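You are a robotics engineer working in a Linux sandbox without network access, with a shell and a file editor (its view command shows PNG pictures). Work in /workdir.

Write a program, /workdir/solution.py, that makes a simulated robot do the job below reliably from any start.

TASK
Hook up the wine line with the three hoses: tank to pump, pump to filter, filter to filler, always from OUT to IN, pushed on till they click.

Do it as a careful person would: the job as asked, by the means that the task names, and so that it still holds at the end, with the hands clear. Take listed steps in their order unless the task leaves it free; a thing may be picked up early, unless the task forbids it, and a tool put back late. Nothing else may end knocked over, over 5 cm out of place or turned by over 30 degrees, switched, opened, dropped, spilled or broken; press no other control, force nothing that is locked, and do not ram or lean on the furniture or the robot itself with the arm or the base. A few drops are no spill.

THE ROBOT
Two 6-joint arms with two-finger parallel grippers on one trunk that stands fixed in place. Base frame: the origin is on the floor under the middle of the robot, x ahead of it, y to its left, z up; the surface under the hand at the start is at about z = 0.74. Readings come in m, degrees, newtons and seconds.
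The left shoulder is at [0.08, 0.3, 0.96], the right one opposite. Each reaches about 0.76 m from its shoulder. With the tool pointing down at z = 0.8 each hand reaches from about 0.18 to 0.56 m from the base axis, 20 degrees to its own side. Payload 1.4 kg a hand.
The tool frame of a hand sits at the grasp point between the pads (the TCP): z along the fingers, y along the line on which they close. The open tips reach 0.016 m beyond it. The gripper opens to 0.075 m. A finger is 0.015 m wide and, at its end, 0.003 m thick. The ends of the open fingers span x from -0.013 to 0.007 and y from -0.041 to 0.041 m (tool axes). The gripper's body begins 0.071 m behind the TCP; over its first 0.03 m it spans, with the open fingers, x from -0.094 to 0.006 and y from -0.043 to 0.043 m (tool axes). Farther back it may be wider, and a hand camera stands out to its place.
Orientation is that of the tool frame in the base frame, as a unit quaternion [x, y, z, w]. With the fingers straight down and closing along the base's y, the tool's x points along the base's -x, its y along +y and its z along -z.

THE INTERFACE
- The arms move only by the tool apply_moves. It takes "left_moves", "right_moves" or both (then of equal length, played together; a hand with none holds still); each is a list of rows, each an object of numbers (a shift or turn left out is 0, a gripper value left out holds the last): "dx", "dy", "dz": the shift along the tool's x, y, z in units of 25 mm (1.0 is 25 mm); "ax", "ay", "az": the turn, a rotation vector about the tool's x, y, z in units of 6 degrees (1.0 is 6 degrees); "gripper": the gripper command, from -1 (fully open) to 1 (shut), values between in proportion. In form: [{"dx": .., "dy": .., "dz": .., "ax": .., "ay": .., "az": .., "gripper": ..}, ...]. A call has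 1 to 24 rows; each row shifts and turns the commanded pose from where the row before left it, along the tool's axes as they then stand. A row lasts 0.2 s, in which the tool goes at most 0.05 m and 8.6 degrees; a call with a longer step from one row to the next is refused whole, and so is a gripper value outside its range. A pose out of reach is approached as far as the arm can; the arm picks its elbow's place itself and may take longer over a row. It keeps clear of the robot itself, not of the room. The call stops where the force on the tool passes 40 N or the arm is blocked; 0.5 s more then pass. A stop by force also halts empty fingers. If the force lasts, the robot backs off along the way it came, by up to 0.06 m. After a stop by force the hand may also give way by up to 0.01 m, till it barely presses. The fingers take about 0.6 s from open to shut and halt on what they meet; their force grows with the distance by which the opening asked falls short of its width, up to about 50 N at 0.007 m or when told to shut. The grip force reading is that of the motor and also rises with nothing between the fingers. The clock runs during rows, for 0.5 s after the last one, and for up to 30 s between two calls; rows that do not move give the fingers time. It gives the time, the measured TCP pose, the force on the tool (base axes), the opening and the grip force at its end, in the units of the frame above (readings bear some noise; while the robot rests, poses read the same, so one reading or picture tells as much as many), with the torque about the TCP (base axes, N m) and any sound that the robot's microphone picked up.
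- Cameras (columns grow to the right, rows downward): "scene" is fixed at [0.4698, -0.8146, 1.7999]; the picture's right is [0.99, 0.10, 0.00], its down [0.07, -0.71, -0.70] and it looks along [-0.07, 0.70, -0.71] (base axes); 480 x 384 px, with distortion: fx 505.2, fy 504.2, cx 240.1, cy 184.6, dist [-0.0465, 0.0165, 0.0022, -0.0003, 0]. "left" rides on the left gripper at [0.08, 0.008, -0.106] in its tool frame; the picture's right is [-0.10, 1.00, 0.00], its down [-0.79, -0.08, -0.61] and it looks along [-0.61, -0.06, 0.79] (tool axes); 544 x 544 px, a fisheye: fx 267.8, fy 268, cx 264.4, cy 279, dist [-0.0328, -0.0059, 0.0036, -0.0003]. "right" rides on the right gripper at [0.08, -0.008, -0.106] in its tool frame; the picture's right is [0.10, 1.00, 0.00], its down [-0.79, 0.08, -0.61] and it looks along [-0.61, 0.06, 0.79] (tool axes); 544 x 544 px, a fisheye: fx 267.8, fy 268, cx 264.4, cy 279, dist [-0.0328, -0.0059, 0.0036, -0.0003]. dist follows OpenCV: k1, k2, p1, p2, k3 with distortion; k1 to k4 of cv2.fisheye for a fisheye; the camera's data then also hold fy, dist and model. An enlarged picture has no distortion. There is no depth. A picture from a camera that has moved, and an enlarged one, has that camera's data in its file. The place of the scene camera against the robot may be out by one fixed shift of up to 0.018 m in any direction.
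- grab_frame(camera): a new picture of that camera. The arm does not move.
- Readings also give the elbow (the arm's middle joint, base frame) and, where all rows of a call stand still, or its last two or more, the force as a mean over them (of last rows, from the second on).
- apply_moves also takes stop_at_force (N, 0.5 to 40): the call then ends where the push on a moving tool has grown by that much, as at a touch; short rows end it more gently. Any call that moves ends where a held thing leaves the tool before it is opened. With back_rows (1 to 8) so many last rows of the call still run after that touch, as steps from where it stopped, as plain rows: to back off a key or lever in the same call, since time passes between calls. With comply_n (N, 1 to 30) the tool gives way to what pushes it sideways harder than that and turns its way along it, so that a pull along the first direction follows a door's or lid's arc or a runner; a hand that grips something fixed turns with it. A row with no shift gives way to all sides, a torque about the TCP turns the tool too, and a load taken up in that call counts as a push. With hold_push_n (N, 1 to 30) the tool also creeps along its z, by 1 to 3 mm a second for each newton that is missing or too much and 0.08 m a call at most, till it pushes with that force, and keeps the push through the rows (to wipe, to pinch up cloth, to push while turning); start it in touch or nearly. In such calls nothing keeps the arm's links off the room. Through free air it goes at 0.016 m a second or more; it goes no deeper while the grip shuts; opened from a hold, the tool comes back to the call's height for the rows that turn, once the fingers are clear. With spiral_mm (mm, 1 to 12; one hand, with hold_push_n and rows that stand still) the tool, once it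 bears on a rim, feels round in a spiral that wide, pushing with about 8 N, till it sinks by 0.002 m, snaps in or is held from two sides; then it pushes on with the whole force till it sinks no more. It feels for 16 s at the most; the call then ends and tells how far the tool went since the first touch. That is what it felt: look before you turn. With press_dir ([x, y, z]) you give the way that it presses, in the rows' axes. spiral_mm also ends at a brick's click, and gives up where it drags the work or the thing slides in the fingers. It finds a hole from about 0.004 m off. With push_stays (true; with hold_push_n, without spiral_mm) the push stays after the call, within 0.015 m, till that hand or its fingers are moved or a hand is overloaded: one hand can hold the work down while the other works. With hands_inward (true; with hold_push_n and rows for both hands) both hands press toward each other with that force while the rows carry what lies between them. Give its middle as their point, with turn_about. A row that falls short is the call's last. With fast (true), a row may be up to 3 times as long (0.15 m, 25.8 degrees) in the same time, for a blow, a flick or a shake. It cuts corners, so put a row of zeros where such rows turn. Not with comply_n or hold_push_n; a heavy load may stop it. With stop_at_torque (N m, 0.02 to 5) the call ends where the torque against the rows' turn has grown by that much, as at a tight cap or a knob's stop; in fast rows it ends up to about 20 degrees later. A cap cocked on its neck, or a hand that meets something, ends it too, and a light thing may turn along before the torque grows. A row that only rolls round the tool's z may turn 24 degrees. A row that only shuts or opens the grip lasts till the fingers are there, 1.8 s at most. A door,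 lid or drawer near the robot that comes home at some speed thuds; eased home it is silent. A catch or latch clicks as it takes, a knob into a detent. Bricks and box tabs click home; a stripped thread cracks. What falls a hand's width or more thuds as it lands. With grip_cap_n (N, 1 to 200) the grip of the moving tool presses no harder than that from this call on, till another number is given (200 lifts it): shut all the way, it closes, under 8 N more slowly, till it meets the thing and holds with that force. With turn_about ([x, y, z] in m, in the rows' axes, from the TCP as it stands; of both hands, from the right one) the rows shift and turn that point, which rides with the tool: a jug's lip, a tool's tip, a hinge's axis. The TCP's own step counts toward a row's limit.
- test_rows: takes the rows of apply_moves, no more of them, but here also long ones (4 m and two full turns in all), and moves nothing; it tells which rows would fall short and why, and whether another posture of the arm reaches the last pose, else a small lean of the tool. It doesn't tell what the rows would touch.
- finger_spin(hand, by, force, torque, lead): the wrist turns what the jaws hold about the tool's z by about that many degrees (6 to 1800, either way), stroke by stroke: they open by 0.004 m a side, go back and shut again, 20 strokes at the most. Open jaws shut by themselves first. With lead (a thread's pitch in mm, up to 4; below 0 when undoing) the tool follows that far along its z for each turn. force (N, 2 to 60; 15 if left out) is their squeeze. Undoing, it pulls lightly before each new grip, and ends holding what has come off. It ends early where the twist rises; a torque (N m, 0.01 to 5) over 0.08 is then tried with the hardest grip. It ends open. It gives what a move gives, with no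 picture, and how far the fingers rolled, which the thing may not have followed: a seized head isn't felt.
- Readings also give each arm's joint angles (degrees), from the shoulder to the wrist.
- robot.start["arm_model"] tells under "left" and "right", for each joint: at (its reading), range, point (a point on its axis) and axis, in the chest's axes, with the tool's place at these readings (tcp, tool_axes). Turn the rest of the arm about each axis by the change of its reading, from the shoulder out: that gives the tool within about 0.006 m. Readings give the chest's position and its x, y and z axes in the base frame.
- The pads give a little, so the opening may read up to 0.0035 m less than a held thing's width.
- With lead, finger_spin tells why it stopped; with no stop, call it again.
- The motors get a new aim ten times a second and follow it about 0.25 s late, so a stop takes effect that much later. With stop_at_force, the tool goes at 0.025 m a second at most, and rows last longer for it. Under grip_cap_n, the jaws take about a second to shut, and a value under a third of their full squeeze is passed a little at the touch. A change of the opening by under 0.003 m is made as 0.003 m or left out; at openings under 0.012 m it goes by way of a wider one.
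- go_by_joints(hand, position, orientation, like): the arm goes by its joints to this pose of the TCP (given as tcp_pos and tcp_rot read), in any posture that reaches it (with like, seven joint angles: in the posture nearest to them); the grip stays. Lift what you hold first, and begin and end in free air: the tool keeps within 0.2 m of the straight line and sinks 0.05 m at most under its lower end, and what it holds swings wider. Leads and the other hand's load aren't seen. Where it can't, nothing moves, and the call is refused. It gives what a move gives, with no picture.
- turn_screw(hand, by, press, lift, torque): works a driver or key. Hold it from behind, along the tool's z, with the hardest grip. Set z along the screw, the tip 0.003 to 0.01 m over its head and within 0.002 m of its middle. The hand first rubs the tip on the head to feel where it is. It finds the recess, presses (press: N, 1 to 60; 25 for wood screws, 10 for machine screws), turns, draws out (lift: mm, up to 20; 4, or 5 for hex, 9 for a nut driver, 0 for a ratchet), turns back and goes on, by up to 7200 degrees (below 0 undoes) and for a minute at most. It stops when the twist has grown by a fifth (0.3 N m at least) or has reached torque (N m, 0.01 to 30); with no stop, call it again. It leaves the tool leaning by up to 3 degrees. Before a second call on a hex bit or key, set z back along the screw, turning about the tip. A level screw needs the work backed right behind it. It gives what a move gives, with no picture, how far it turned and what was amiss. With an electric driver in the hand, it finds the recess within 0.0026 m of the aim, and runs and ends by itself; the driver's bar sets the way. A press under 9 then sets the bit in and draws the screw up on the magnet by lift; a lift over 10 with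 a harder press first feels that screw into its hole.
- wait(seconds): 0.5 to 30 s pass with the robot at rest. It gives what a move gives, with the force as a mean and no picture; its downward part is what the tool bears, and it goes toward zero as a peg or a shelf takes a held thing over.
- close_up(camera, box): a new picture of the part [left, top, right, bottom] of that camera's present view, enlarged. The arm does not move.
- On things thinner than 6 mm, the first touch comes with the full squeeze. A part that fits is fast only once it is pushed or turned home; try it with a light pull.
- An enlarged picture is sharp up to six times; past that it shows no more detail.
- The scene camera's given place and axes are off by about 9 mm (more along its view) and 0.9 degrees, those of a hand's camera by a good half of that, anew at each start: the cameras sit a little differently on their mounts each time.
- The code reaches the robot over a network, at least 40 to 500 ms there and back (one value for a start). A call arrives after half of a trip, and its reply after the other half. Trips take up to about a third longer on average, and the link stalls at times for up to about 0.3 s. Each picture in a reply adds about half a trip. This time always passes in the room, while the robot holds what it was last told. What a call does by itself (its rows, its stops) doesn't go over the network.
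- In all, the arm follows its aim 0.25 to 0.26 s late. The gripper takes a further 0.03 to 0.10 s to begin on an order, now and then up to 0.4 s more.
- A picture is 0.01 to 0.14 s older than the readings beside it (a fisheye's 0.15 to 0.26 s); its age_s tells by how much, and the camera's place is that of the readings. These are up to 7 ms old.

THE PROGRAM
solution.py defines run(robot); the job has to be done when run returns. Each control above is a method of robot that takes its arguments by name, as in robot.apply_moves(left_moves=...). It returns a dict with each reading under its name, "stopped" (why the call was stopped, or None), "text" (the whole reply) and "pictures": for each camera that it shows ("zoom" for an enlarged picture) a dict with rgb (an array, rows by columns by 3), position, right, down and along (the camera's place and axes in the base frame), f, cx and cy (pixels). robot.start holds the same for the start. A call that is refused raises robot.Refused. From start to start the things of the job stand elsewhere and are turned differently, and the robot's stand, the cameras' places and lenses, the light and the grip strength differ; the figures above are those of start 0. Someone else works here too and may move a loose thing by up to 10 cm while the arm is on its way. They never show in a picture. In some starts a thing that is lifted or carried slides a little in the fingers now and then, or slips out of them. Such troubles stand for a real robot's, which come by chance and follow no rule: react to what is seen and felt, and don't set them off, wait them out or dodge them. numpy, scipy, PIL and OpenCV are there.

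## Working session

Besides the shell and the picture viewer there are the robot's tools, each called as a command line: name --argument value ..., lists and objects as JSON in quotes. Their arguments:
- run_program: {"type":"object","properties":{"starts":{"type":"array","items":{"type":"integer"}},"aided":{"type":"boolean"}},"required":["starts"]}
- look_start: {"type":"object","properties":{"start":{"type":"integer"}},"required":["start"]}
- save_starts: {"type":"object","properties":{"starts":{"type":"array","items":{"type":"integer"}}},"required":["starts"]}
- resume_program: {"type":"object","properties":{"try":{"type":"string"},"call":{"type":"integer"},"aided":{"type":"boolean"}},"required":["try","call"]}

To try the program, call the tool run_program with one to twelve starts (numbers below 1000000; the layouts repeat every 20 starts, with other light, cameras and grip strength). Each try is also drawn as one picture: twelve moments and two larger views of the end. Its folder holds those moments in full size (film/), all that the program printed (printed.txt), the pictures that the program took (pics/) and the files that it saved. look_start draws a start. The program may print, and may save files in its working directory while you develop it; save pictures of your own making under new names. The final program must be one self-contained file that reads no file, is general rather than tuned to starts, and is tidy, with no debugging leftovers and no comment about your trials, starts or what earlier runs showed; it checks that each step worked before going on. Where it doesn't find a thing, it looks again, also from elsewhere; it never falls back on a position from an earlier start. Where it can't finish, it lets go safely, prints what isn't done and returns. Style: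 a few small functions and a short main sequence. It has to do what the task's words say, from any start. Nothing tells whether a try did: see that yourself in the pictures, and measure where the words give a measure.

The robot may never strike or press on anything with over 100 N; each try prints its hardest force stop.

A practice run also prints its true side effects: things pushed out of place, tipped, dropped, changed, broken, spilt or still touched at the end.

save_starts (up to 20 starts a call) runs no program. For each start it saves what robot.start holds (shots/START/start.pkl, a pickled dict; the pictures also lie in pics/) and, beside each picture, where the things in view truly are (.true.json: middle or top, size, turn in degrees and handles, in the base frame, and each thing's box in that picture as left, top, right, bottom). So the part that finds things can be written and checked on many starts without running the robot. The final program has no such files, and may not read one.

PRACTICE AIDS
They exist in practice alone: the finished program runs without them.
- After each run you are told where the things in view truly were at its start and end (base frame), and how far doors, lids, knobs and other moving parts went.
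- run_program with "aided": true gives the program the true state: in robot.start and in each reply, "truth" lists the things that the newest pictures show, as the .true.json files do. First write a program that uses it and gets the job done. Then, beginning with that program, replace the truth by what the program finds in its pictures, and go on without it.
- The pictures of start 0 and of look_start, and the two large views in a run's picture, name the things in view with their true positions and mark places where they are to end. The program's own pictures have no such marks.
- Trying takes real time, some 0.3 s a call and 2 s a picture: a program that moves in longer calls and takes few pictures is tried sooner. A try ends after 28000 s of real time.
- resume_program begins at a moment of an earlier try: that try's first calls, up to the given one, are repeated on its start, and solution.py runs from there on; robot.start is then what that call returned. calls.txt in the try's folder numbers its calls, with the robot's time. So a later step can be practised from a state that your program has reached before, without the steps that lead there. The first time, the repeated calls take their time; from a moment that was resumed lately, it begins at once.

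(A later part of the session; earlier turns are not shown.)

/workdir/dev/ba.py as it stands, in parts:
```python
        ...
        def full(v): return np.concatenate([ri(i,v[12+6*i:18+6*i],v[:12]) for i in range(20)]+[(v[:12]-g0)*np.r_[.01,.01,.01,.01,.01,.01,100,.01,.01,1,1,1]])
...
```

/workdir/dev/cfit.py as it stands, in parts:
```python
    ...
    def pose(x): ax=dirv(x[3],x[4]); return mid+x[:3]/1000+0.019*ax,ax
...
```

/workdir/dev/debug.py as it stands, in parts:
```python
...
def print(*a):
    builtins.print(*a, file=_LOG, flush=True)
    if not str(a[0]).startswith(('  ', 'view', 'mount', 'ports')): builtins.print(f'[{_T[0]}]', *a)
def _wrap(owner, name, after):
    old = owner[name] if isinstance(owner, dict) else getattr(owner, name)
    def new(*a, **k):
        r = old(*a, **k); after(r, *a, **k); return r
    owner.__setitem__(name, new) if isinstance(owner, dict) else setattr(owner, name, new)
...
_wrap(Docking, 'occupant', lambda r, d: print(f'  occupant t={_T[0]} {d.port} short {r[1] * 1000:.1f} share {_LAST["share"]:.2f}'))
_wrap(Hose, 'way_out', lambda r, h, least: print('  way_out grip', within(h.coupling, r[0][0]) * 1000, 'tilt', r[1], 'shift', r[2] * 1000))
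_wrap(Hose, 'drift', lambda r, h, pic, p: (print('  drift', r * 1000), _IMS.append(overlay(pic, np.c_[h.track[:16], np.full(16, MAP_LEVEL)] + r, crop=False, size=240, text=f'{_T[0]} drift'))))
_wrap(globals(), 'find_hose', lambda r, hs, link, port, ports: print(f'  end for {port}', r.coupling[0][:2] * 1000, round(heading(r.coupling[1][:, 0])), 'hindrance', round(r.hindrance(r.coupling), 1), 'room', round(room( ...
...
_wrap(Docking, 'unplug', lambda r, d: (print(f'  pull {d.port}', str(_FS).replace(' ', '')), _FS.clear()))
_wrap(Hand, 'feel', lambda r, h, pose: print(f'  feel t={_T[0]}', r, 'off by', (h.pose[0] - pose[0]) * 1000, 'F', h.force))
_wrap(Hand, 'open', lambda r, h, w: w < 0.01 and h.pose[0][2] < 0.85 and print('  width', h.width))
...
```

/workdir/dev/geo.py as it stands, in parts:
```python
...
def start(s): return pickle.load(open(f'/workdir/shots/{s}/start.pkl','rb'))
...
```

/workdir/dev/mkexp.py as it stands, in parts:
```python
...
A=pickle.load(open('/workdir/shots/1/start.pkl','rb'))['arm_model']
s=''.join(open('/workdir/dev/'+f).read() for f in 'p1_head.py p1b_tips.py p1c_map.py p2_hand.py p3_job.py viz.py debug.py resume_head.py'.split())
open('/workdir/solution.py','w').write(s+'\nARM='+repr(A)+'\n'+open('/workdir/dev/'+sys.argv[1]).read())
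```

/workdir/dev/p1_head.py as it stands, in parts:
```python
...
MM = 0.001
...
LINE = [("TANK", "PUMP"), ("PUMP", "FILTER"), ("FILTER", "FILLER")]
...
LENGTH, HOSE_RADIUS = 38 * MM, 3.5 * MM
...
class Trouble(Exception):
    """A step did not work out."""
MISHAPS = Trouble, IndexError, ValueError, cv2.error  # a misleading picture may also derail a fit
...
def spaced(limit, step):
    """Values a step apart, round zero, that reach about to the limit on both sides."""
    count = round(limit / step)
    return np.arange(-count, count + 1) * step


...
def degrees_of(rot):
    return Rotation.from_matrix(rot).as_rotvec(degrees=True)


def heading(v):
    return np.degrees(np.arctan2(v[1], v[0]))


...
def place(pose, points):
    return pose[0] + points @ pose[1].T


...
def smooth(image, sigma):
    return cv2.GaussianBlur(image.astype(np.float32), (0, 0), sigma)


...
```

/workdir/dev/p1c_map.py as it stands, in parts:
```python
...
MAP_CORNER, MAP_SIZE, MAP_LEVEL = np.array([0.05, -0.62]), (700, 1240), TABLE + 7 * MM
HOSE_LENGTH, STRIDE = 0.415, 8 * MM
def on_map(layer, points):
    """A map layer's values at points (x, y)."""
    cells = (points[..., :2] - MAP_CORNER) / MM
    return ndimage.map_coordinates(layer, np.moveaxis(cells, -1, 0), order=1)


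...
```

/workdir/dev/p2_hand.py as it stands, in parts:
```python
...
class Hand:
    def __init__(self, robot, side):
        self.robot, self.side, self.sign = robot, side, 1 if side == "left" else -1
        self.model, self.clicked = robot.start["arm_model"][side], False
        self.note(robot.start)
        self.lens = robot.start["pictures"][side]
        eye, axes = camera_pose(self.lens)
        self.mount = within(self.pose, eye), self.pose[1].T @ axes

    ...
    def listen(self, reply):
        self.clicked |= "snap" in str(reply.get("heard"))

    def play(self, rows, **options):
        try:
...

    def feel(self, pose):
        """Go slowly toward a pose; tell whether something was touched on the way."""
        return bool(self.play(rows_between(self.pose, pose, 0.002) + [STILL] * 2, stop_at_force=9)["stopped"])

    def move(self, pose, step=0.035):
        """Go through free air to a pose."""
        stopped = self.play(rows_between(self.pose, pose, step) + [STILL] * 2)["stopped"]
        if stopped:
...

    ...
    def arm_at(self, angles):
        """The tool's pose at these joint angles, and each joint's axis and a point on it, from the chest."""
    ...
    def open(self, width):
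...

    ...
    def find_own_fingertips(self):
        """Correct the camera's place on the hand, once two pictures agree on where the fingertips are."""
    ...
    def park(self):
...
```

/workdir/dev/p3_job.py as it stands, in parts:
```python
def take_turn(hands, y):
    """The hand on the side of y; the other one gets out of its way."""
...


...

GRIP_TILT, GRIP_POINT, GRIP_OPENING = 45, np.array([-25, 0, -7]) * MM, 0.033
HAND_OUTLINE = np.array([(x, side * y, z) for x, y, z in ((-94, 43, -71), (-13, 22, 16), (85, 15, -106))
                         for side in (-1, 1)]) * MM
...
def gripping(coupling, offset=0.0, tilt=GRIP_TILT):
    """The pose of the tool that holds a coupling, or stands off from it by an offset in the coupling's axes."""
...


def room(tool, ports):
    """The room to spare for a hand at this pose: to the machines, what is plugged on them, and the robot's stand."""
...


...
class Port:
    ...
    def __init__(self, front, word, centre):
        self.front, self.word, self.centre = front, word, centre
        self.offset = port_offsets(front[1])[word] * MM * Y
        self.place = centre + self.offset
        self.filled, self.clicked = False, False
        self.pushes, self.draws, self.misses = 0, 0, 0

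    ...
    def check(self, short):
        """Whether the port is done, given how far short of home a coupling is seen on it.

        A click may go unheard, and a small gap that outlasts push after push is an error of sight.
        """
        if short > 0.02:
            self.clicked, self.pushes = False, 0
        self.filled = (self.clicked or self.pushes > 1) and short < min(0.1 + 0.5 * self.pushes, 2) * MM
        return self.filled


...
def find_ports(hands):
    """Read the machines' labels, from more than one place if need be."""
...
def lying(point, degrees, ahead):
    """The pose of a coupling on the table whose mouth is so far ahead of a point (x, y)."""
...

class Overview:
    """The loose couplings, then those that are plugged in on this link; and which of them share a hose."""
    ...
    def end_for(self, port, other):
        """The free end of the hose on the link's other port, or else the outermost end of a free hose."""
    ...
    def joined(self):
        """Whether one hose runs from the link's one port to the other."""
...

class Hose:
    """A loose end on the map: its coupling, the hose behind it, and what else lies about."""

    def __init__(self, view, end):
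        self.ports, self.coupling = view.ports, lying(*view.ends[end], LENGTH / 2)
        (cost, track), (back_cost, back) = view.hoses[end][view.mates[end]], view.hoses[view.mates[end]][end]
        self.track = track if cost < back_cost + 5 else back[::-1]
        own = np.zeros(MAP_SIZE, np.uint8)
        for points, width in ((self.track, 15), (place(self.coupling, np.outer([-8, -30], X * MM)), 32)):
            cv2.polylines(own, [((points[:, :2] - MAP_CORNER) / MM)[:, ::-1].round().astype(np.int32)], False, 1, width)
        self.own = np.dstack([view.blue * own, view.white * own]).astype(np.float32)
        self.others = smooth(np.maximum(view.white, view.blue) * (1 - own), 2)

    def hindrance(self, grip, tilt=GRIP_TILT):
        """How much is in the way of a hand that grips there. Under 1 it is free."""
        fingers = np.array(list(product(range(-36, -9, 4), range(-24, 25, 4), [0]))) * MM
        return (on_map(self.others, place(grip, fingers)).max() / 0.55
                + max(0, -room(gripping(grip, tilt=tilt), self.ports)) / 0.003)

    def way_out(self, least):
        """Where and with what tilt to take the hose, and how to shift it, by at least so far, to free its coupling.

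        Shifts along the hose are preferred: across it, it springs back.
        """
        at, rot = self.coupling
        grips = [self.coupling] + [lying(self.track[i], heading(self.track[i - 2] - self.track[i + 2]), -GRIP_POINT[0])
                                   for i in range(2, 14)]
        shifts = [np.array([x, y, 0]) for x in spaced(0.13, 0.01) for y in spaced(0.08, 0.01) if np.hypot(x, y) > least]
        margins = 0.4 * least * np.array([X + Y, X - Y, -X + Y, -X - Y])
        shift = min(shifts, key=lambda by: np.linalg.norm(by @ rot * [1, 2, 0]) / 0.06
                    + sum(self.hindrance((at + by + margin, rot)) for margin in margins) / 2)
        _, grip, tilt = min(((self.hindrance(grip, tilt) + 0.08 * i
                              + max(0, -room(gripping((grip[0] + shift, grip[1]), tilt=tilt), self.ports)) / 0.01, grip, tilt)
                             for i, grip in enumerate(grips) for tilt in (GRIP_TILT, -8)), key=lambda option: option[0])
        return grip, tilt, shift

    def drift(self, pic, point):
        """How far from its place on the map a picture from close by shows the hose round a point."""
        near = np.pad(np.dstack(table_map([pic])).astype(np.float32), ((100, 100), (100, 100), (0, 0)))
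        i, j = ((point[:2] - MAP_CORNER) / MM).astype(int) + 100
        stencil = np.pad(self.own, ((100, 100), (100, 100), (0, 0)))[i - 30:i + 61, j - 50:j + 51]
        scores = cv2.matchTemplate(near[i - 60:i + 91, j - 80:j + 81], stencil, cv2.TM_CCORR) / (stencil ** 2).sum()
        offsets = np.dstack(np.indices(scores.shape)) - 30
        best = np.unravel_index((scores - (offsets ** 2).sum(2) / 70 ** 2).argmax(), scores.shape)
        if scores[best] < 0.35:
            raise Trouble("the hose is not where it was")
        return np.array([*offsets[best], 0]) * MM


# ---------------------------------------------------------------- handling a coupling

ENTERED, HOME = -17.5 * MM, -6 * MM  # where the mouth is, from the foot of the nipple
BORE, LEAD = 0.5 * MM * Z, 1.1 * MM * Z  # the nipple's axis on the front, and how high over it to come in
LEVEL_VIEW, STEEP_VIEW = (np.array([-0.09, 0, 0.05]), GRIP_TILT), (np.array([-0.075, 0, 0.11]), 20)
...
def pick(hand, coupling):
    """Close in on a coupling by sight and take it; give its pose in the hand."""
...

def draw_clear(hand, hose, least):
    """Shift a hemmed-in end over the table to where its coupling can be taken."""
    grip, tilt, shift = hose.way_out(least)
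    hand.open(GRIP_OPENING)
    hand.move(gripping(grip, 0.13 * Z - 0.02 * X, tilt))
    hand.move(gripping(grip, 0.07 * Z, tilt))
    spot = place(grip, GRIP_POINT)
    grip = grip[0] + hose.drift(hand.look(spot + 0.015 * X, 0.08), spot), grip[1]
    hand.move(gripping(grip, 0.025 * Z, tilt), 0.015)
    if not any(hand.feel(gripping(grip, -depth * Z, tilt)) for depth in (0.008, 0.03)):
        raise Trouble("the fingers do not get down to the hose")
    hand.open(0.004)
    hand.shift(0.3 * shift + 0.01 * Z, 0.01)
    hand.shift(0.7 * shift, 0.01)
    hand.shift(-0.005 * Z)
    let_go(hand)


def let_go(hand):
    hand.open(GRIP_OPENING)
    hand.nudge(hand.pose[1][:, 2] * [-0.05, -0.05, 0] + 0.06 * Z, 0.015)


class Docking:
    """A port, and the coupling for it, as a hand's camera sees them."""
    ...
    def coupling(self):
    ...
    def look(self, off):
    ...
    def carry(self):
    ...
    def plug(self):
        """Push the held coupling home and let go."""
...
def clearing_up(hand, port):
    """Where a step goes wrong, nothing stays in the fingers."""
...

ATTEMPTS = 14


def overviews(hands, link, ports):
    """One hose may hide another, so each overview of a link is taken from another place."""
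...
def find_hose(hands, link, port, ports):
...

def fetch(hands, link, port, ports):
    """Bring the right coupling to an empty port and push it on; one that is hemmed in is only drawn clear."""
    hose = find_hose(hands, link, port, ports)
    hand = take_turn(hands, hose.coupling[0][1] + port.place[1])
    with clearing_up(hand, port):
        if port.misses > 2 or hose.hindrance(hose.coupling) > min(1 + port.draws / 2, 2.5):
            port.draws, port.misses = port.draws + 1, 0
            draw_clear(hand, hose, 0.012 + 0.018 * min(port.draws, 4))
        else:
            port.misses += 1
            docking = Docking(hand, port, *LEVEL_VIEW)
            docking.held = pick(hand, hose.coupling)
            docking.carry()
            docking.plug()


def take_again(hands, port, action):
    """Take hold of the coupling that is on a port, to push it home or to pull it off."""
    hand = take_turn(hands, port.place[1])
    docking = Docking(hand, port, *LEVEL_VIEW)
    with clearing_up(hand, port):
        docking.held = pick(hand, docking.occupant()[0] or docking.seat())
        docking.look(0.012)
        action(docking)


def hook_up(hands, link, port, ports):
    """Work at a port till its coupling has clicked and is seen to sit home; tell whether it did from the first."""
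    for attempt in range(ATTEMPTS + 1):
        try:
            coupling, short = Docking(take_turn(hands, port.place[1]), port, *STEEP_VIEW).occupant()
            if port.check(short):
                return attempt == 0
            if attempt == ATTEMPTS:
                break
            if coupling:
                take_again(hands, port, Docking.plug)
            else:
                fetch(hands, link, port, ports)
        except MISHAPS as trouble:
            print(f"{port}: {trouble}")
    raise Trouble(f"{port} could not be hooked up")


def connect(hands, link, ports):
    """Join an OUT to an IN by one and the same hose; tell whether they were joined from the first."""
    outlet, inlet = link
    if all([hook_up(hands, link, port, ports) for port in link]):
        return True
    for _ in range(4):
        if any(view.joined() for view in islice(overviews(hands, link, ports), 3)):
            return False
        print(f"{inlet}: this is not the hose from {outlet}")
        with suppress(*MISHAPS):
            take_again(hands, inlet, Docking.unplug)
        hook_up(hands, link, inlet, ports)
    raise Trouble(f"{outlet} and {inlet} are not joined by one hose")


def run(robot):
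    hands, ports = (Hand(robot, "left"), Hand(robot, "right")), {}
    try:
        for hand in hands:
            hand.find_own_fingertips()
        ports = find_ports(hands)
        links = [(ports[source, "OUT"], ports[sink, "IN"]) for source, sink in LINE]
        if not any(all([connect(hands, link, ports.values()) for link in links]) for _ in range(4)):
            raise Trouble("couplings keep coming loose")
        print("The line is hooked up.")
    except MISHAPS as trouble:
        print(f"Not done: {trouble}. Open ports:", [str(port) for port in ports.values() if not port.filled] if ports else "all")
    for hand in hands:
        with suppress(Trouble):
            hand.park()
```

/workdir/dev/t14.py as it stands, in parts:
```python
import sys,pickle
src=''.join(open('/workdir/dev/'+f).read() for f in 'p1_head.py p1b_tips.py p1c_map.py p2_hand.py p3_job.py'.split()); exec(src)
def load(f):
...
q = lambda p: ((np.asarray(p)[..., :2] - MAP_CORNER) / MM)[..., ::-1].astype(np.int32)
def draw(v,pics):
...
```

View /workdir/runs/029_start39/maps.png

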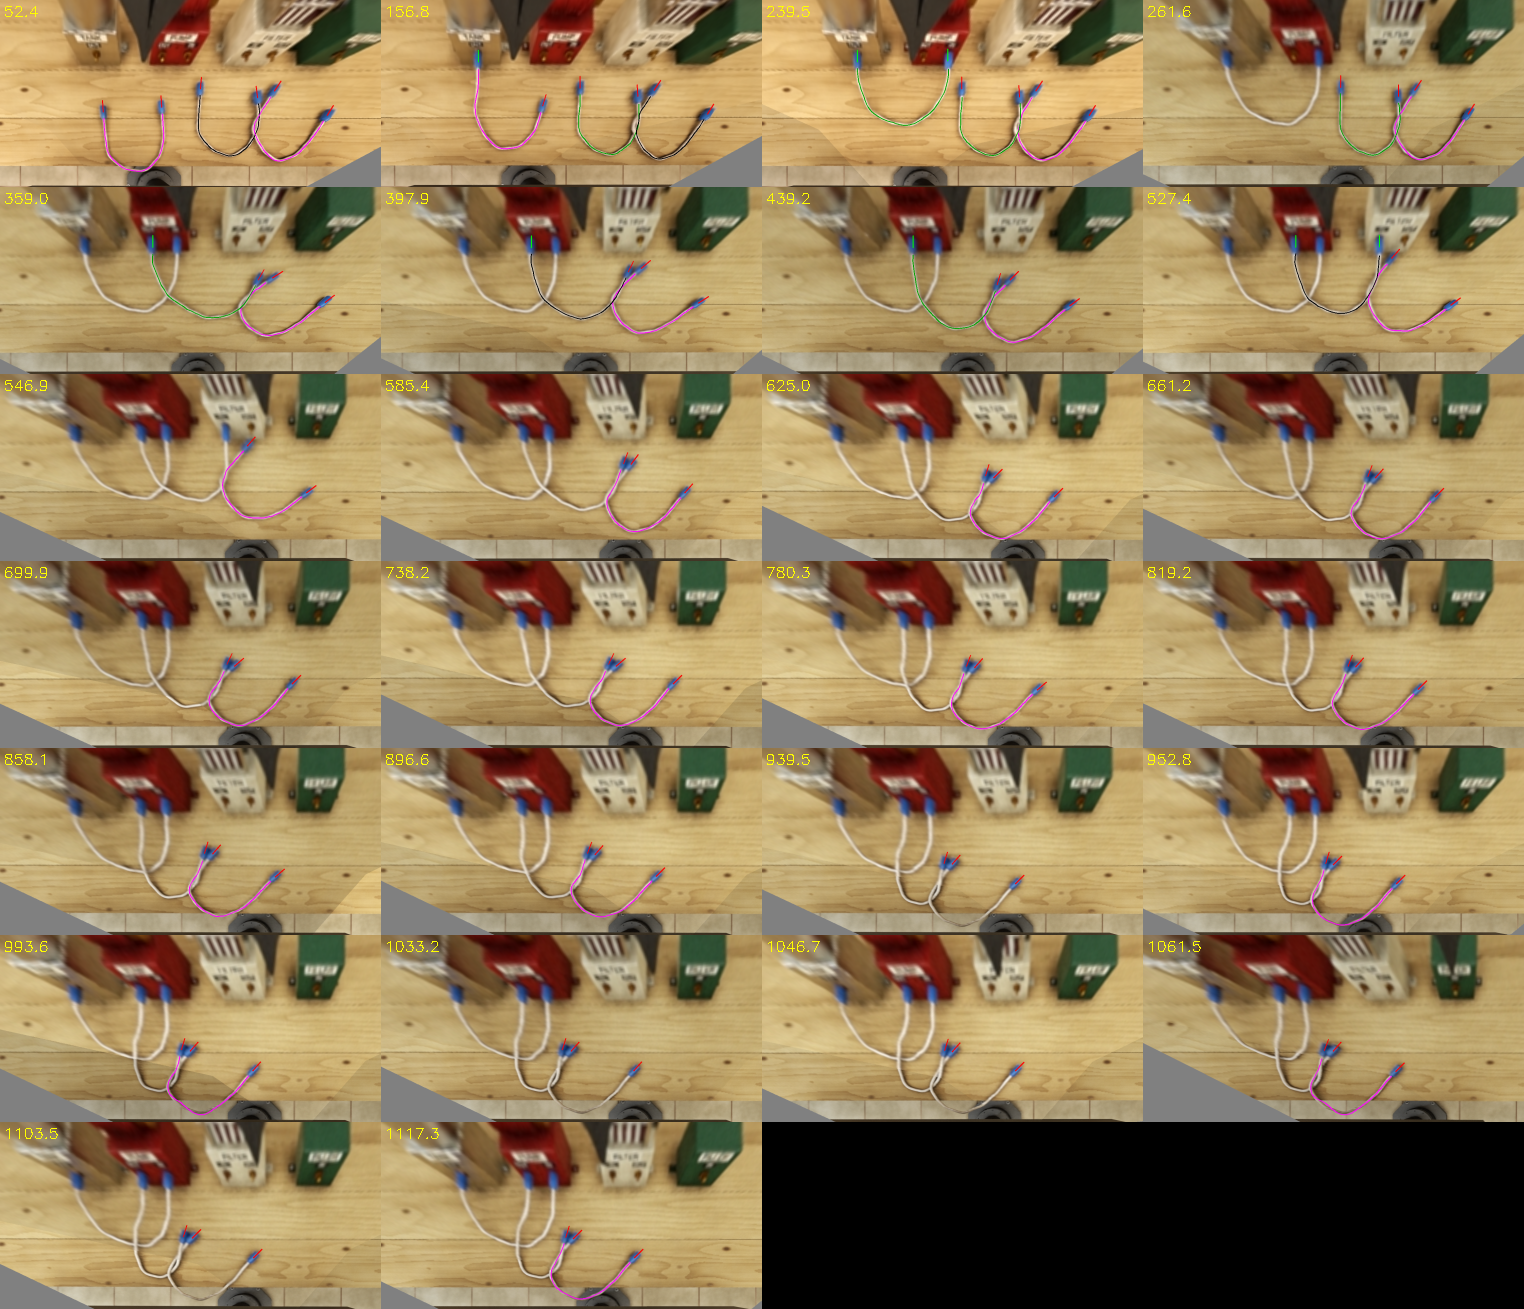

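```bash
cd /workdir/dev; cp p3_job.py old_p3_v5.py; cp p2_hand.py old_p2_v5.py; python3 - <<'E'
def rep(a,b):
    global s
    assert s.count(a)==1,a
    s=s.replace(a,b)
p='p2_hand.py'; s=open(p).read()
rep('''self.model, self.clicked = robot.start["arm_model"][side], False''','''self.model, self.clicked, self.popped = robot.start["arm_model"][side], False, False''')
rep('''        self.clicked |= "snap" in str(reply.get("heard"))
''','''        self.clicked |= "snap" in str(reply.get("heard"))
        self.popped |= "pop" in str(reply.get("heard"))
''')
rep('''    def feel(self, pose):''','''    def feel(self, pose, force=9):''')
rep('''stop_at_force=9)''','''stop_at_force=force)''')
open(p,'w').write(s)

p='p3_job.py'; s=open(p).read()
i=s.index('class Hose:'); j=s.index('    def drift(')
s=s[:i]+'''class Hose:
    """A loose end on the map: its coupling, the hose behind it as far as it lies flat, and what else lies about."""

    def __init__(self, view, end):
        self.view, self.end, self.coupling = view, end, lying(*view.ends[end], LENGTH / 2)
        mate = view.mates[end]
        (cost, track), (back_cost, back) = view.hoses[end][mate], view.hoses[mate][end]
        track = track if cost < back_cost + 5 else back[::-1]
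        self.track = track if mate in view.loose else track[:len(track) // 2]
        own = np.zeros(MAP_SIZE, np.uint8)
        for points, width in ((track, 15), (place(self.coupling, np.outer([-8, -30], X * MM)), 32)):
            cv2.polylines(own, [((points[:, :2] - MAP_CORNER) / MM)[:, ::-1].round().astype(np.int32)], False, 1, width)
        self.own = np.dstack([view.blue * own, view.white * own]).astype(np.float32)
        self.others = smooth(np.maximum(view.white, view.blue) * (1 - own), 2)

    def hindrance(self, grip, tilt=GRIP_TILT, span=12):
        """How much is in the way of a hand that grips there, within so many mm along the hose. Under 1 it is free."""
        fingers = np.array(list(product(spaced(span, 4) - 24, spaced(24, 4), [0]))) * MM
        return (on_map(self.others, place(grip, fingers)).max() / 0.55
                + max(0, -room(gripping(grip, tilt=tilt), self.view.ports)) / 0.003)

    def neighbour(self):
        """The end of another hose that lies right beside this one, if any."""
        view = self.view
        for end in view.loose:
            if view.mates.get(end, self.end) != self.end != end and np.linalg.norm(view.ends[end][0] - view.ends[self.end][0]) < 0.05:
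                return Hose(view, end)

    def way_out(self, least):
        """Where and with what tilt to take the hose, and how to shift it, by at least so far, to free its coupling.

        Shifts along the hose are preferred: across it, it springs back.
        """
        at, rot = self.coupling
        shifts = [np.array([x, y, 0]) for x in spaced(0.13, 0.01) for y in spaced(0.08, 0.01) if np.hypot(x, y) > least]
        margins = 0.4 * least * np.array([X + Y, X - Y, -X + Y, -X - Y])
        shift = min(shifts, key=lambda by: np.linalg.norm(by @ rot * [1, 2, 0]) / 0.06
                    + sum(self.hindrance((at + by + margin, rot)) for margin in margins) / 2)
        grips = [self.coupling] + [lying(point, (heading(before - after) + 90) % 180 - 90, -GRIP_POINT[0])
                                   for before, point, after in zip(self.track, self.track[2:], self.track[4:])]
        _, grip, tilt = min(((self.hindrance(grip, tilt, 28) + min(0.08 * i, 0.7 + 0.01 * i)
                              + max(0, -room(gripping(grip, shift @ grip[1], tilt), self.view.ports)) / 0.01, grip, tilt)
                             for i, grip in enumerate(grips) for tilt in (GRIP_TILT, -8)), key=lambda option: option[0])
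        return grip, tilt, shift

'''+s[j:]
open(p,'w').write(s)
E
cat > t19.py <<'E'
exec(open('/workdir/dev/t14.py').read().split("if __name__")[0]); import time
from multiprocessing import Pool
def one(f):
    pics,link,ports=load('/workdir/runs/'+f+'.pkl'); v=Overview(pics,link,ports); i=int(link[0].filled); h=Hose(v,v.end_for(link[i],link[1-i])); im=draw(v,pics); out=[]
    for hh,least,c in ((h,0.03,(255,255,0)),(h,0.066,(0,255,255)),(h.neighbour(),0.048,(255,0,0))):
        if not hh: continue
        g,tilt,sh=hh.way_out(least); out.append((round(np.linalg.norm(hh.coupling[0]-g[0])*1000),round(heading(g[1][:,0])),tilt,round(float(hh.hindrance(g,tilt,28)),1),(sh[:2]*1000).round().astype(int).tolist()))
        m=place(g,GRIP_POINT); cv2.arrowedLine(im,q(m),q(m+sh),c,2); cv2.circle(im,q(m),6,c,2)
    cv2.circle(im,q(place(h.coupling,-0.019*X)),24,(0,0,0),1)
    print(f,len(v.ends),round(h.hindrance(h.coupling),1),out,flush=True)
    c=q(h.coupling[0])[0]; c=np.clip(c,270,970); return im[70:570,c-270:c+270][::-1,::-1,::-1]
if __name__=='__main__':
    with Pool(2) as p: ims=p.map(one,sys.argv[1:],1)
    ims+=[ims[0]*0]*(-len(ims)%4)
    cv2.imwrite('/workdir/view/m.png',cv2.resize(np.vstack([np.hstack(ims[i:i+4]) for i in range(0,len(ims),4)]),None,fx=.7,fy=.7,interpolation=cv2.INTER_AREA))
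E
OMP_NUM_THREADS=1 python3 t19.py 029_start39/view4 029_start39/view8 029_start39/view9 029_start39/view10 027_start19/view6 027_start14/view0 027_start14/view3 027_start14/view5 026_start12/view3 026_start10/view3 026_start6/view2 026_start6/view7 026_start2/view1 027_start1/view2 027_start9/view2 027_start15/view2
```

```text
029_start39/view8 2 26.1 [(117, -21, 45, 0.1, [-50, -30]), (183, 37, -8, 0.0, [-110, 20])]
029_start39/view4 4 1.5 [(161, -84, 45, 0.0, [20, 30]), (161, -84, 45, 0.0, [-50, 50]), (171, 48, -8, 0.1, [-10, -50])]
029_start39/view9 3 6.5 [(61, -30, 45, 0.3, [-30, 40]), (162, 34, -8, 0.1, [-70, 20])]
029_start39/view10 3 1.8 [(165, 50, -8, 0.1, [10, 30]), (165, 50, -8, 0.1, [-20, 70])]
027_start19/view6 2 20.2 [(169, 33, -8, 0.1, [-80, 20]), (169, 33, -8, 0.1, [-90, 10])]
027_start14/view3 4 20.7 [(85, -31, 45, 0.4, [-70, 30]), (85, -31, 45, 0.4, [-90, 20])]
027_start14/view0 6 15.5 [(53, -20, 45, 0.0, [-60, 20]), (53, -20, 45, 0.0, [-80, 20])]
027_start14/view5 4 8.6 [(29, -35, 45, 0.4, [-10, 50]), (29, -35, 45, 0.4, [-30, 60])]
026_start12/view3 4 15.9 [(218, 64, -8, 0.1, [-60, 0]), (218, 64, -8, 0.1, [-80, -20])]
026_start10/view3 4 1.8 [(45, 20, -8, 0.2, [50, 30]), (61, 20, -8, 0.2, [70, 40])]
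026_start6/view2 4 1.7 [(37, -44, 45, 0.4, [-10, 30]), (37, -44, 45, 0.4, [-20, 70])]
026_start6/view7 2 10.9 [(61, 25, 45, 0.3, [-50, -30]), (61, 25, 45, 0.3, [-80, -40])]
027_start1/view2 4 5.4 [(29, 28, -8, 0.4, [70, 30]), (53, 28, -8, 0.2, [80, 40])]
026_start2/view1 6 1.6 [(148, -70, 45, 0.1, [40, 20]), (148, -70, 45, 0.1, [-50, -50])]
027_start9/view2 4 1.7 [(69, 13, -8, 0.2, [-30, -20]), (69, 13, -8, 0.2, [-20, -70])]
027_start15/view2 4 1.7 [(93, -14, 45, 0.1, [-30, -20]), (93, -14, -8, 0.1, [-60, -30])]
```

View /workdir/view/m.png

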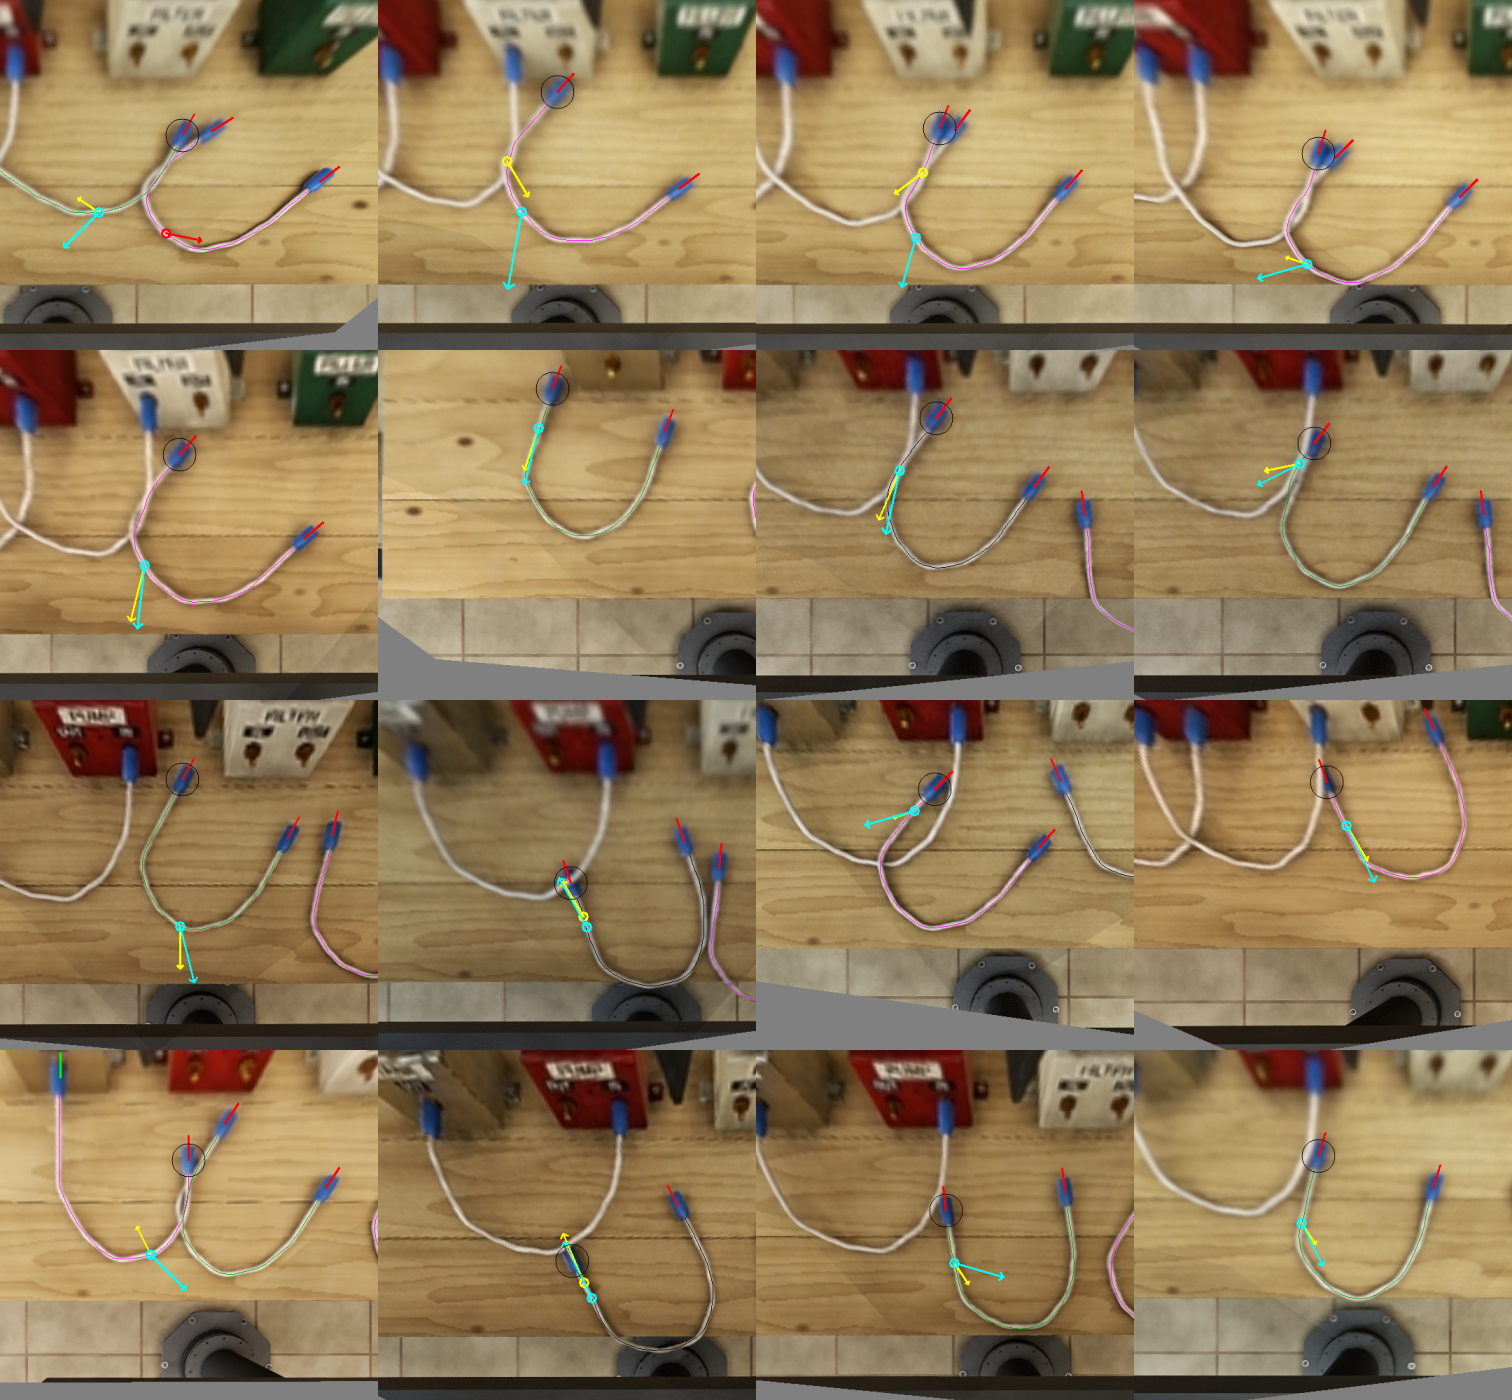

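```bash
cd /workdir/dev; cat > t20.py <<'E'
exec(open('/workdir/dev/t14.py').read().split("if __name__")[0]); import time
from multiprocessing import Pool
def one(f):
    pics,link,ports=load('/workdir/runs/'+f+'.pkl'); v=Overview(pics,link,ports); i=int(link[0].filled); h=Hose(v,v.end_for(link[i],link[1-i]))
    print(f,np.median(on_map(v.white,h.track)))
    c=q(place(h.coupling,-0.07*X))[0:2]; crop=lambda im: im[c[1]-110:c[1]+110,c[0]-90:c[0]+90][::-1,::-1]
    g=lambda a: np.dstack([(np.clip(a,0,1)*255).astype(np.uint8)]*3)
    return np.vstack([crop(draw(v,pics))[...,::-1],crop(g(v.white)),crop(g(h.others))])
if __name__=='__main__':
    with Pool(2) as p: ims=p.map(one,sys.argv[1:],1)
    cv2.imwrite('/workdir/view/m.png',cv2.resize(np.hstack(ims),None,fx=1.4,fy=1.4))
E
OMP_NUM_THREADS=1 python3 t20.py 029_start39/view8 029_start39/view9 027_start14/view3 027_start14/view5 026_start6/view2 027_start19/view6
```

```text
(no output)
```

View /workdir/view/m.png

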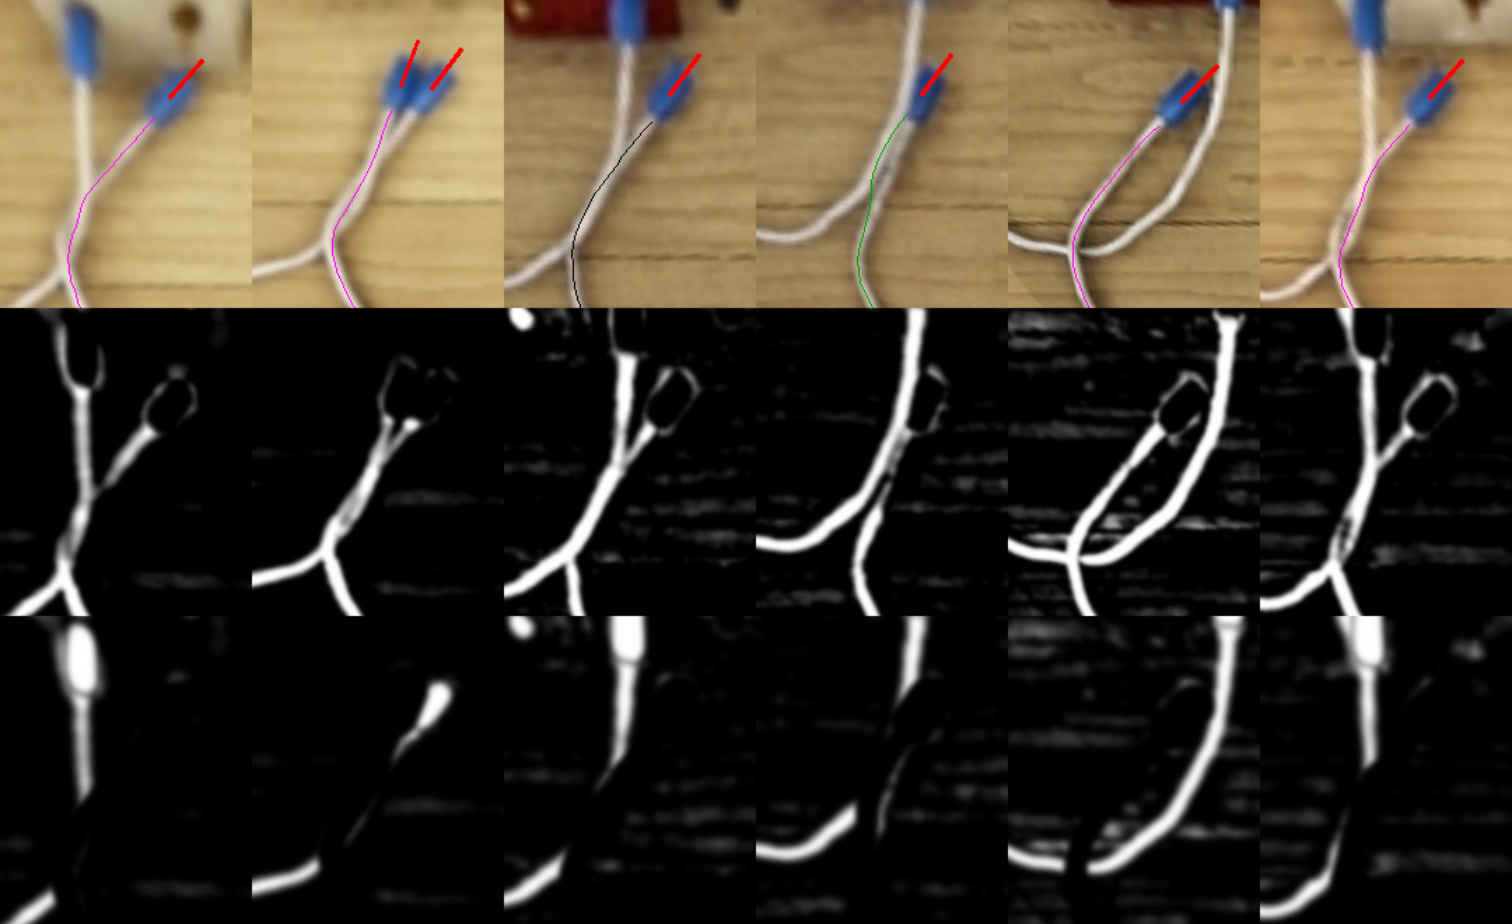

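```bash
cd /workdir/dev; cat > t21.py <<'E'
exec(open('/workdir/dev/t14.py').read().split("if __name__")[0])
from scipy.optimize import least_squares
st=pickle.load(open('/workdir/shots/1/start.pkl','rb')); M=st['arm_model']['left']; print(M['range'])
h=Hand.__new__(Hand); h.model=M; chest=np.array([0,0,0.96]); R=np.array(M['range'],float)
free=[0,1,3,4,5,6]
def ik(pose):
    def f(v):
        a=np.zeros(7); a[free]=v; (p,r),_=h.arm_at(a); return np.r_[(p+chest-pose[0])*1000,degrees_of(r.T@pose[1])]
    s=least_squares(f,np.array(M['at'],float)[free],bounds=(R[free,0],R[free,1]),max_nfev=40); return np.abs(s.fun).max()
for tilt in (-8,45):
    print('tilt',tilt)
    for x in (0.22,0.28,0.36,0.44):
        print(x,' '.join(f'y={y}:'+''.join('.' if ik(gripping(lying((x,y),d,0.025),tilt=tilt))<2 else '#' for d in range(-90,91,30)) for y in (-0.1,0,0.1,0.25,0.4)))
E
python3 t21.py
```

```text
[[-148.0, 173.0], [-88.0, 118.0], [0.0, 0.0], [2.0, 175.0], [-88.0, 88.0], [2.0, 178.0], [-118.0, 118.0]]
tilt -8
0.22 y=-0.1:......# y=0:......# y=0.1:......# y=0.25:....... y=0.4:.......
0.28 y=-0.1:......# y=0:......# y=0.1:....... y=0.25:....... y=0.4:.......
0.36 y=-0.1:####..# y=0:......# y=0.1:....... y=0.25:....... y=0.4:.......
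0.44 y=-0.1:#####.# y=0:.###..# y=0.1:....... y=0.25:....... y=0.4:.......
tilt 45
0.22 y=-0.1:.....## y=0:.....## y=0.1:.....## y=0.25:..##..# y=0.4:##.###.
0.28 y=-0.1:.....## y=0:.....## y=0.1:.....## y=0.25:..##..# y=0.4:#...#..
0.36 y=-0.1:.....## y=0:.....## y=0.1:......# y=0.25:......# y=0.4:#......
0.44 y=-0.1:.....## y=0:......# y=0.1:......# y=0.25:....... y=0.4:#......
```

```bash
cd /workdir/dev; python3 - <<'E'
def rep(a,b):
    global s
    assert s.count(a)==1,a
    s=s.replace(a,b)
p='p3_job.py'; s=open(p).read()
rep('''        self.filled, self.clicked = False, False
''','''        self.filled, self.clicked, self.traced = False, False, False
''')
rep('''            self.clicked, self.pushes = False, 0
''','''            self.clicked, self.traced, self.pushes = False, False, 0
''')
i=s.index('    def hindrance('); j=s.index('    def drift(')
s=s[:i]+'''    def hindrance(self, grip, tilt=GRIP_TILT):
        """How much is in the way of a hand that grips there. Under 1 it is free."""
        fingers = np.array(list(product(range(-36, -9, 4), range(-24, 25, 4), [0]))) * MM
        return (on_map(self.others, place(grip, fingers)).max() / 0.55
                + max(0, -room(gripping(grip, tilt=tilt), self.view.ports)) / 0.003)

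    def neighbour(self):
        """The end of another hose that lies right beside this one, if any."""
        view = self.view
        for end in set(view.loose) & set(view.mates) - {self.end, view.mates[self.end]}:
            if np.linalg.norm(view.ends[end][0] - view.ends[self.end][0]) < 0.05:
                return Hose(view, end)
        return None

    def handholds(self):
        """Poses at which to take the hose, each with a cost: far from the coupling, or along with another hose.

        Between two places where another hose comes close, it may run along on top, unseen.
        """
        path = np.vstack([place(self.coupling, np.outer([0, -1, -2, -3, -4], X * STRIDE))[:, :2], self.track])
        touched = on_map(ndimage.maximum_filter(self.others, 35), path) > 0.55
        shared = ndimage.binary_closing(np.pad(touched, 14), np.ones(13))[14:-14]
        yield self.coupling, 1.5 * shared[3]
        for i in range(7, len(path) - 2):
            degrees = (heading(path[i - 2] - path[i + 2]) + 90) % 180 - 90
            yield lying(path[i], degrees, -GRIP_POINT[0]), 1.5 * shared[i - 2:i + 3].any() + min(0.08 * i - 0.48, 0.01 * i + 0.6)

    def way_out(self, least):
        """Where and with what tilt to take the hose, and how to shift it, by at least so far, to free its coupling.

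        Shifts along the hose are preferred: across it, it springs back.
        """
        at, rot = self.coupling
        shifts = [np.array([x, y, 0]) for x in spaced(0.13, 0.01) for y in spaced(0.08, 0.01) if np.hypot(x, y) > least]
        margins = 0.4 * least * np.array([X + Y, X - Y, -X + Y, -X - Y])
        shift = min(shifts, key=lambda by: np.linalg.norm(by @ rot * [1, 2, 0]) / 0.06
                    + sum(self.hindrance((at + by + margin, rot)) for margin in margins) / 2)
        options = []
        for (grip, cost), tilt in product(self.handholds(), (GRIP_TILT, UPRIGHT)):
            cramped = max(0, -room(gripping(grip, shift @ grip[1], tilt), self.view.ports)) / 0.01
            twisted = max(0, abs(heading(grip[1] @ X)) + tilt / 2 - 67) / 15
            options.append((cost + self.hindrance(grip, tilt) + cramped + twisted, grip, tilt, shift))
        return min(options, key=lambda option: option[0])[1:]

'''+s[j:]
rep('''GRIP_TILT, GRIP_POINT, GRIP_OPENING = 45, np.array([-25, 0, -7]) * MM, 0.033
''','''GRIP_TILT, UPRIGHT = 45, -8
GRIP_POINT, GRIP_OPENING = np.array([-25, 0, -7]) * MM, 0.033
''')
i=s.index('def draw_clear('); j=s.index('def let_go(')
s=s[:i]+'''def draw_clear(hands, hose, least):
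    """Shift a hemmed-in end over the table to where its coupling can be taken, but tear nothing off."""
    grip, tilt, shift = hose.way_out(least)
    spot = place(grip, GRIP_POINT)
    hand = take_turn(hands, spot[1] + shift[1] / 2)
    try:
        hand.open(GRIP_OPENING)
        hand.move(gripping(grip, 0.13 * Z - 0.02 * X, tilt))
        hand.move(gripping(grip, 0.07 * Z, tilt))
        grip = grip[0] + hose.drift(hand.look(spot + 0.015 * X, 0.08), spot), grip[1]
        hand.move(gripping(grip, 0.025 * Z, tilt), 0.015)
        if not any(hand.feel(gripping(grip, -depth * Z, tilt)) for depth in (0.008, 0.03)):
            raise Trouble("the fingers do not get down to the hose")
        hand.open(0.004)
        hand.shift(0.01 * Z)
        if hand.feel((hand.pose[0] + shift, hand.pose[1]), 12):
            raise Trouble("the hose is caught")
        hand.shift(-0.005 * Z)
    finally:
        let_go(hand)


'''+s[j:]
i=s.index('def fetch('); j=s.index('def take_again(')
s=s[:i]+'''def fetch(hands, link, port, ports):
    """Bring the right coupling to an empty port and push it on; one that is hemmed in is only drawn clear."""
    hose = find_hose(hands, link, port, ports)
    if port.misses > 2 or hose.hindrance(hose.coupling) + port.misses / 2 > min(1 + port.draws / 2, 2.5):
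        port.draws, port.misses = port.draws + 1, 0
        if port.draws % 2 == 0:
            hose = hose.neighbour() or hose
        draw_clear(hands, hose, 0.012 + 0.018 * min(port.draws, 4))
        return
    port.misses += 1
    hand = take_turn(hands, hose.coupling[0][1] + port.place[1])
    docking = Docking(hand, port, *LEVEL_VIEW)
    with clearing_up(hand, port):
        docking.held = pick(hand, hose.coupling)
        docking.carry()
        docking.plug()


'''+s[j:]
rep('ATTEMPTS = 14\n','PASSES, ATTEMPTS = 8, 8\n')
rep('''    for attempt in range(ATTEMPTS + 1):
        try:
''','''    for attempt in range(ATTEMPTS + 1):
        if any(hand.popped for hand in hands):
            raise Trouble("a coupling was heard to come off")
        try:
''')
i=s.index('def connect(')
s=s[:i]+'''def connect(hands, link, ports):
    """Join an OUT to an IN by one and the same hose; tell whether they were joined from the first."""
    outlet, inlet = link
    ready = all([hook_up(hands, link, port, ports) for port in link])
    if not (outlet.traced and inlet.traced):
        if not any(view.joined() for view in islice(overviews(hands, link, ports), 3)):
            take_again(hands, inlet, Docking.unplug)
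            raise Trouble(f"the hose on {inlet} was not the one from {outlet}")
        outlet.traced = inlet.traced = True
    return ready


def hook_up_line(hands, ports):
    """Go along the line, from the tank on, till a whole pass finds nothing left to do."""
    links = [(ports[source, "OUT"], ports[sink, "IN"]) for source, sink in LINE]
    for _ in range(PASSES):
        for hand in hands:
            hand.popped = False
        try:
            if all([connect(hands, link, ports.values()) for link in links]):
                return
        except MISHAPS as trouble:
            print(f"Checking the line again: {trouble}")
    raise Trouble("not sure of " + ", ".join(str(port) for port in ports.values() if not (port.filled and port.traced)))


def run(robot):
    hands = Hand(robot, "left"), Hand(robot, "right")
    try:
        for hand in hands:
            hand.find_own_fingertips()
        hook_up_line(hands, find_ports(hands))
        print("The line is hooked up.")
    except MISHAPS as trouble:
        print(f"The line is not hooked up: {trouble}")
    for hand in hands:
        with suppress(Trouble):
            hand.park()
'''
open(p,'w').write(s)
p='debug.py'; s=open(p).read()
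rep("_wrap(Hand, 'feel', lambda r, h, pose: print","_wrap(Hand, 'feel', lambda r, h, pose, *a: print")
rep("'tilt', r[1], 'shift'","'at', r[0][0][:2] * 1000, round(heading(r[0][1] @ X)), 'end', h.end, 'tilt', r[1], 'shift'")
rep("np.c_[h.track[:16], np.full(16, MAP_LEVEL)]","np.c_[h.track, np.full(len(h.track), MAP_LEVEL)]")
open(p,'w').write(s)
E
sed -i 's/hh.hindrance(g,tilt,28)/hh.hindrance(g,tilt)/' t19.py
OMP_NUM_THREADS=1 python3 t19.py 029_start39/view4 029_start39/view8 029_start39/view9 029_start39/view10 027_start19/view6 027_start14/view0 027_start14/view3 027_start14/view5 026_start12/view3 026_start10/view3 026_start6/view2 026_start6/view7 026_start2/view1 027_start1/view2 027_start9/view2 027_start15/view2; grep "^mount" ../runs/029_start39/log.txt; awk '($2>343 && $2<352) || ($2>526 && $2<545) || ($2>612 && $2<622)' ../runs/029_start39/calls.txt
```

```text
029_start39/view8 2 26.1 [(179, 35, -8, 0.0, [-50, -30]), (179, 35, -8, 0.0, [-110, 20])]
029_start39/view4 4 1.5 [(133, -69, -8, 0.1, [20, 30]), (133, -69, -8, 0.1, [-50, 50]), (166, 39, -8, 0.0, [-10, -50])]
029_start39/view9 3 6.5 [(174, 41, -8, 0.1, [-30, 40]), (174, 41, -8, 0.1, [-70, 20])]
029_start39/view10 3 1.8 [(184, 67, -8, 0.0, [10, 30]), (165, 50, -8, 0.1, [-20, 70])]
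027_start19/view6 2 20.2 [(179, 37, -8, 0.1, [-80, 20]), (179, 37, -8, 0.1, [-90, 10])]
027_start14/view3 4 20.7 [(172, 24, -8, 0.1, [-70, 30]), (172, 24, -8, 0.1, [-90, 20])]
027_start14/view0 6 15.5 [(53, -20, 45, 0.0, [-60, 20]), (53, -20, 45, 0.0, [-80, 20])]
027_start14/view5 4 8.6 [(172, 38, -8, 0.0, [-10, 50]), (172, 38, -8, 0.0, [-30, 60])]
026_start12/view3 4 15.9 [(208, 53, -8, 0.1, [-60, 0]), (208, 53, -8, 0.1, [-80, -20])]
026_start10/view3 4 1.8 [(45, 20, -8, 0.2, [50, 30]), (61, 20, -8, 0.2, [70, 40])]
026_start6/view2 4 1.7 [(180, 38, 45, 0.1, [-10, 30]), (180, 38, -8, 0.1, [-20, 70])]
026_start6/view7 2 10.9 [(45, 25, 45, 0.3, [-50, -30]), (45, 25, 45, 0.3, [-80, -40])]
026_start2/view1 6 1.6 [(133, -54, -8, 0.0, [40, 20]), (133, -54, -8, 0.0, [-50, -50])]
027_start1/view2 4 5.4 [(37, 28, -8, 0.2, [70, 30]), (37, 28, -8, 0.2, [80, 40])]
027_start9/view2 4 1.7 [(69, 13, -8, 0.2, [-30, -20]), (69, 13, -8, 0.2, [-20, -70])]
027_start15/view2 4 1.7 [(77, -14, 45, 0.0, [-30, -20]), (93, -14, -8, 0.0, [-60, -30])]
mount left [  77.9    9.7 -113.6]
mount right [  89.1  -10.6 -111. ]
209 343.2 s apply_moves
210 344.5 s apply_moves
211 344.7 s close_up
212 345.5 s close_up
213 348.9 s apply_moves
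214 351.8 s apply_moves
321 527.4 s apply_moves
322 527.6 s close_up
323 528.6 s close_up
324 529.6 s close_up
325 529.9 s close_up
326 530.2 s close_up
327 540.2 s apply_moves
328 541.9 s apply_moves
329 542.1 s close_up
330 542.9 s close_up
370 612.5 s apply_moves
371 613.8 s apply_moves
372 615.9 s apply_moves
373 618.2 s apply_moves
374 620.1 s apply_moves
375 620.3 s close_up
376 621.1 s close_up
```

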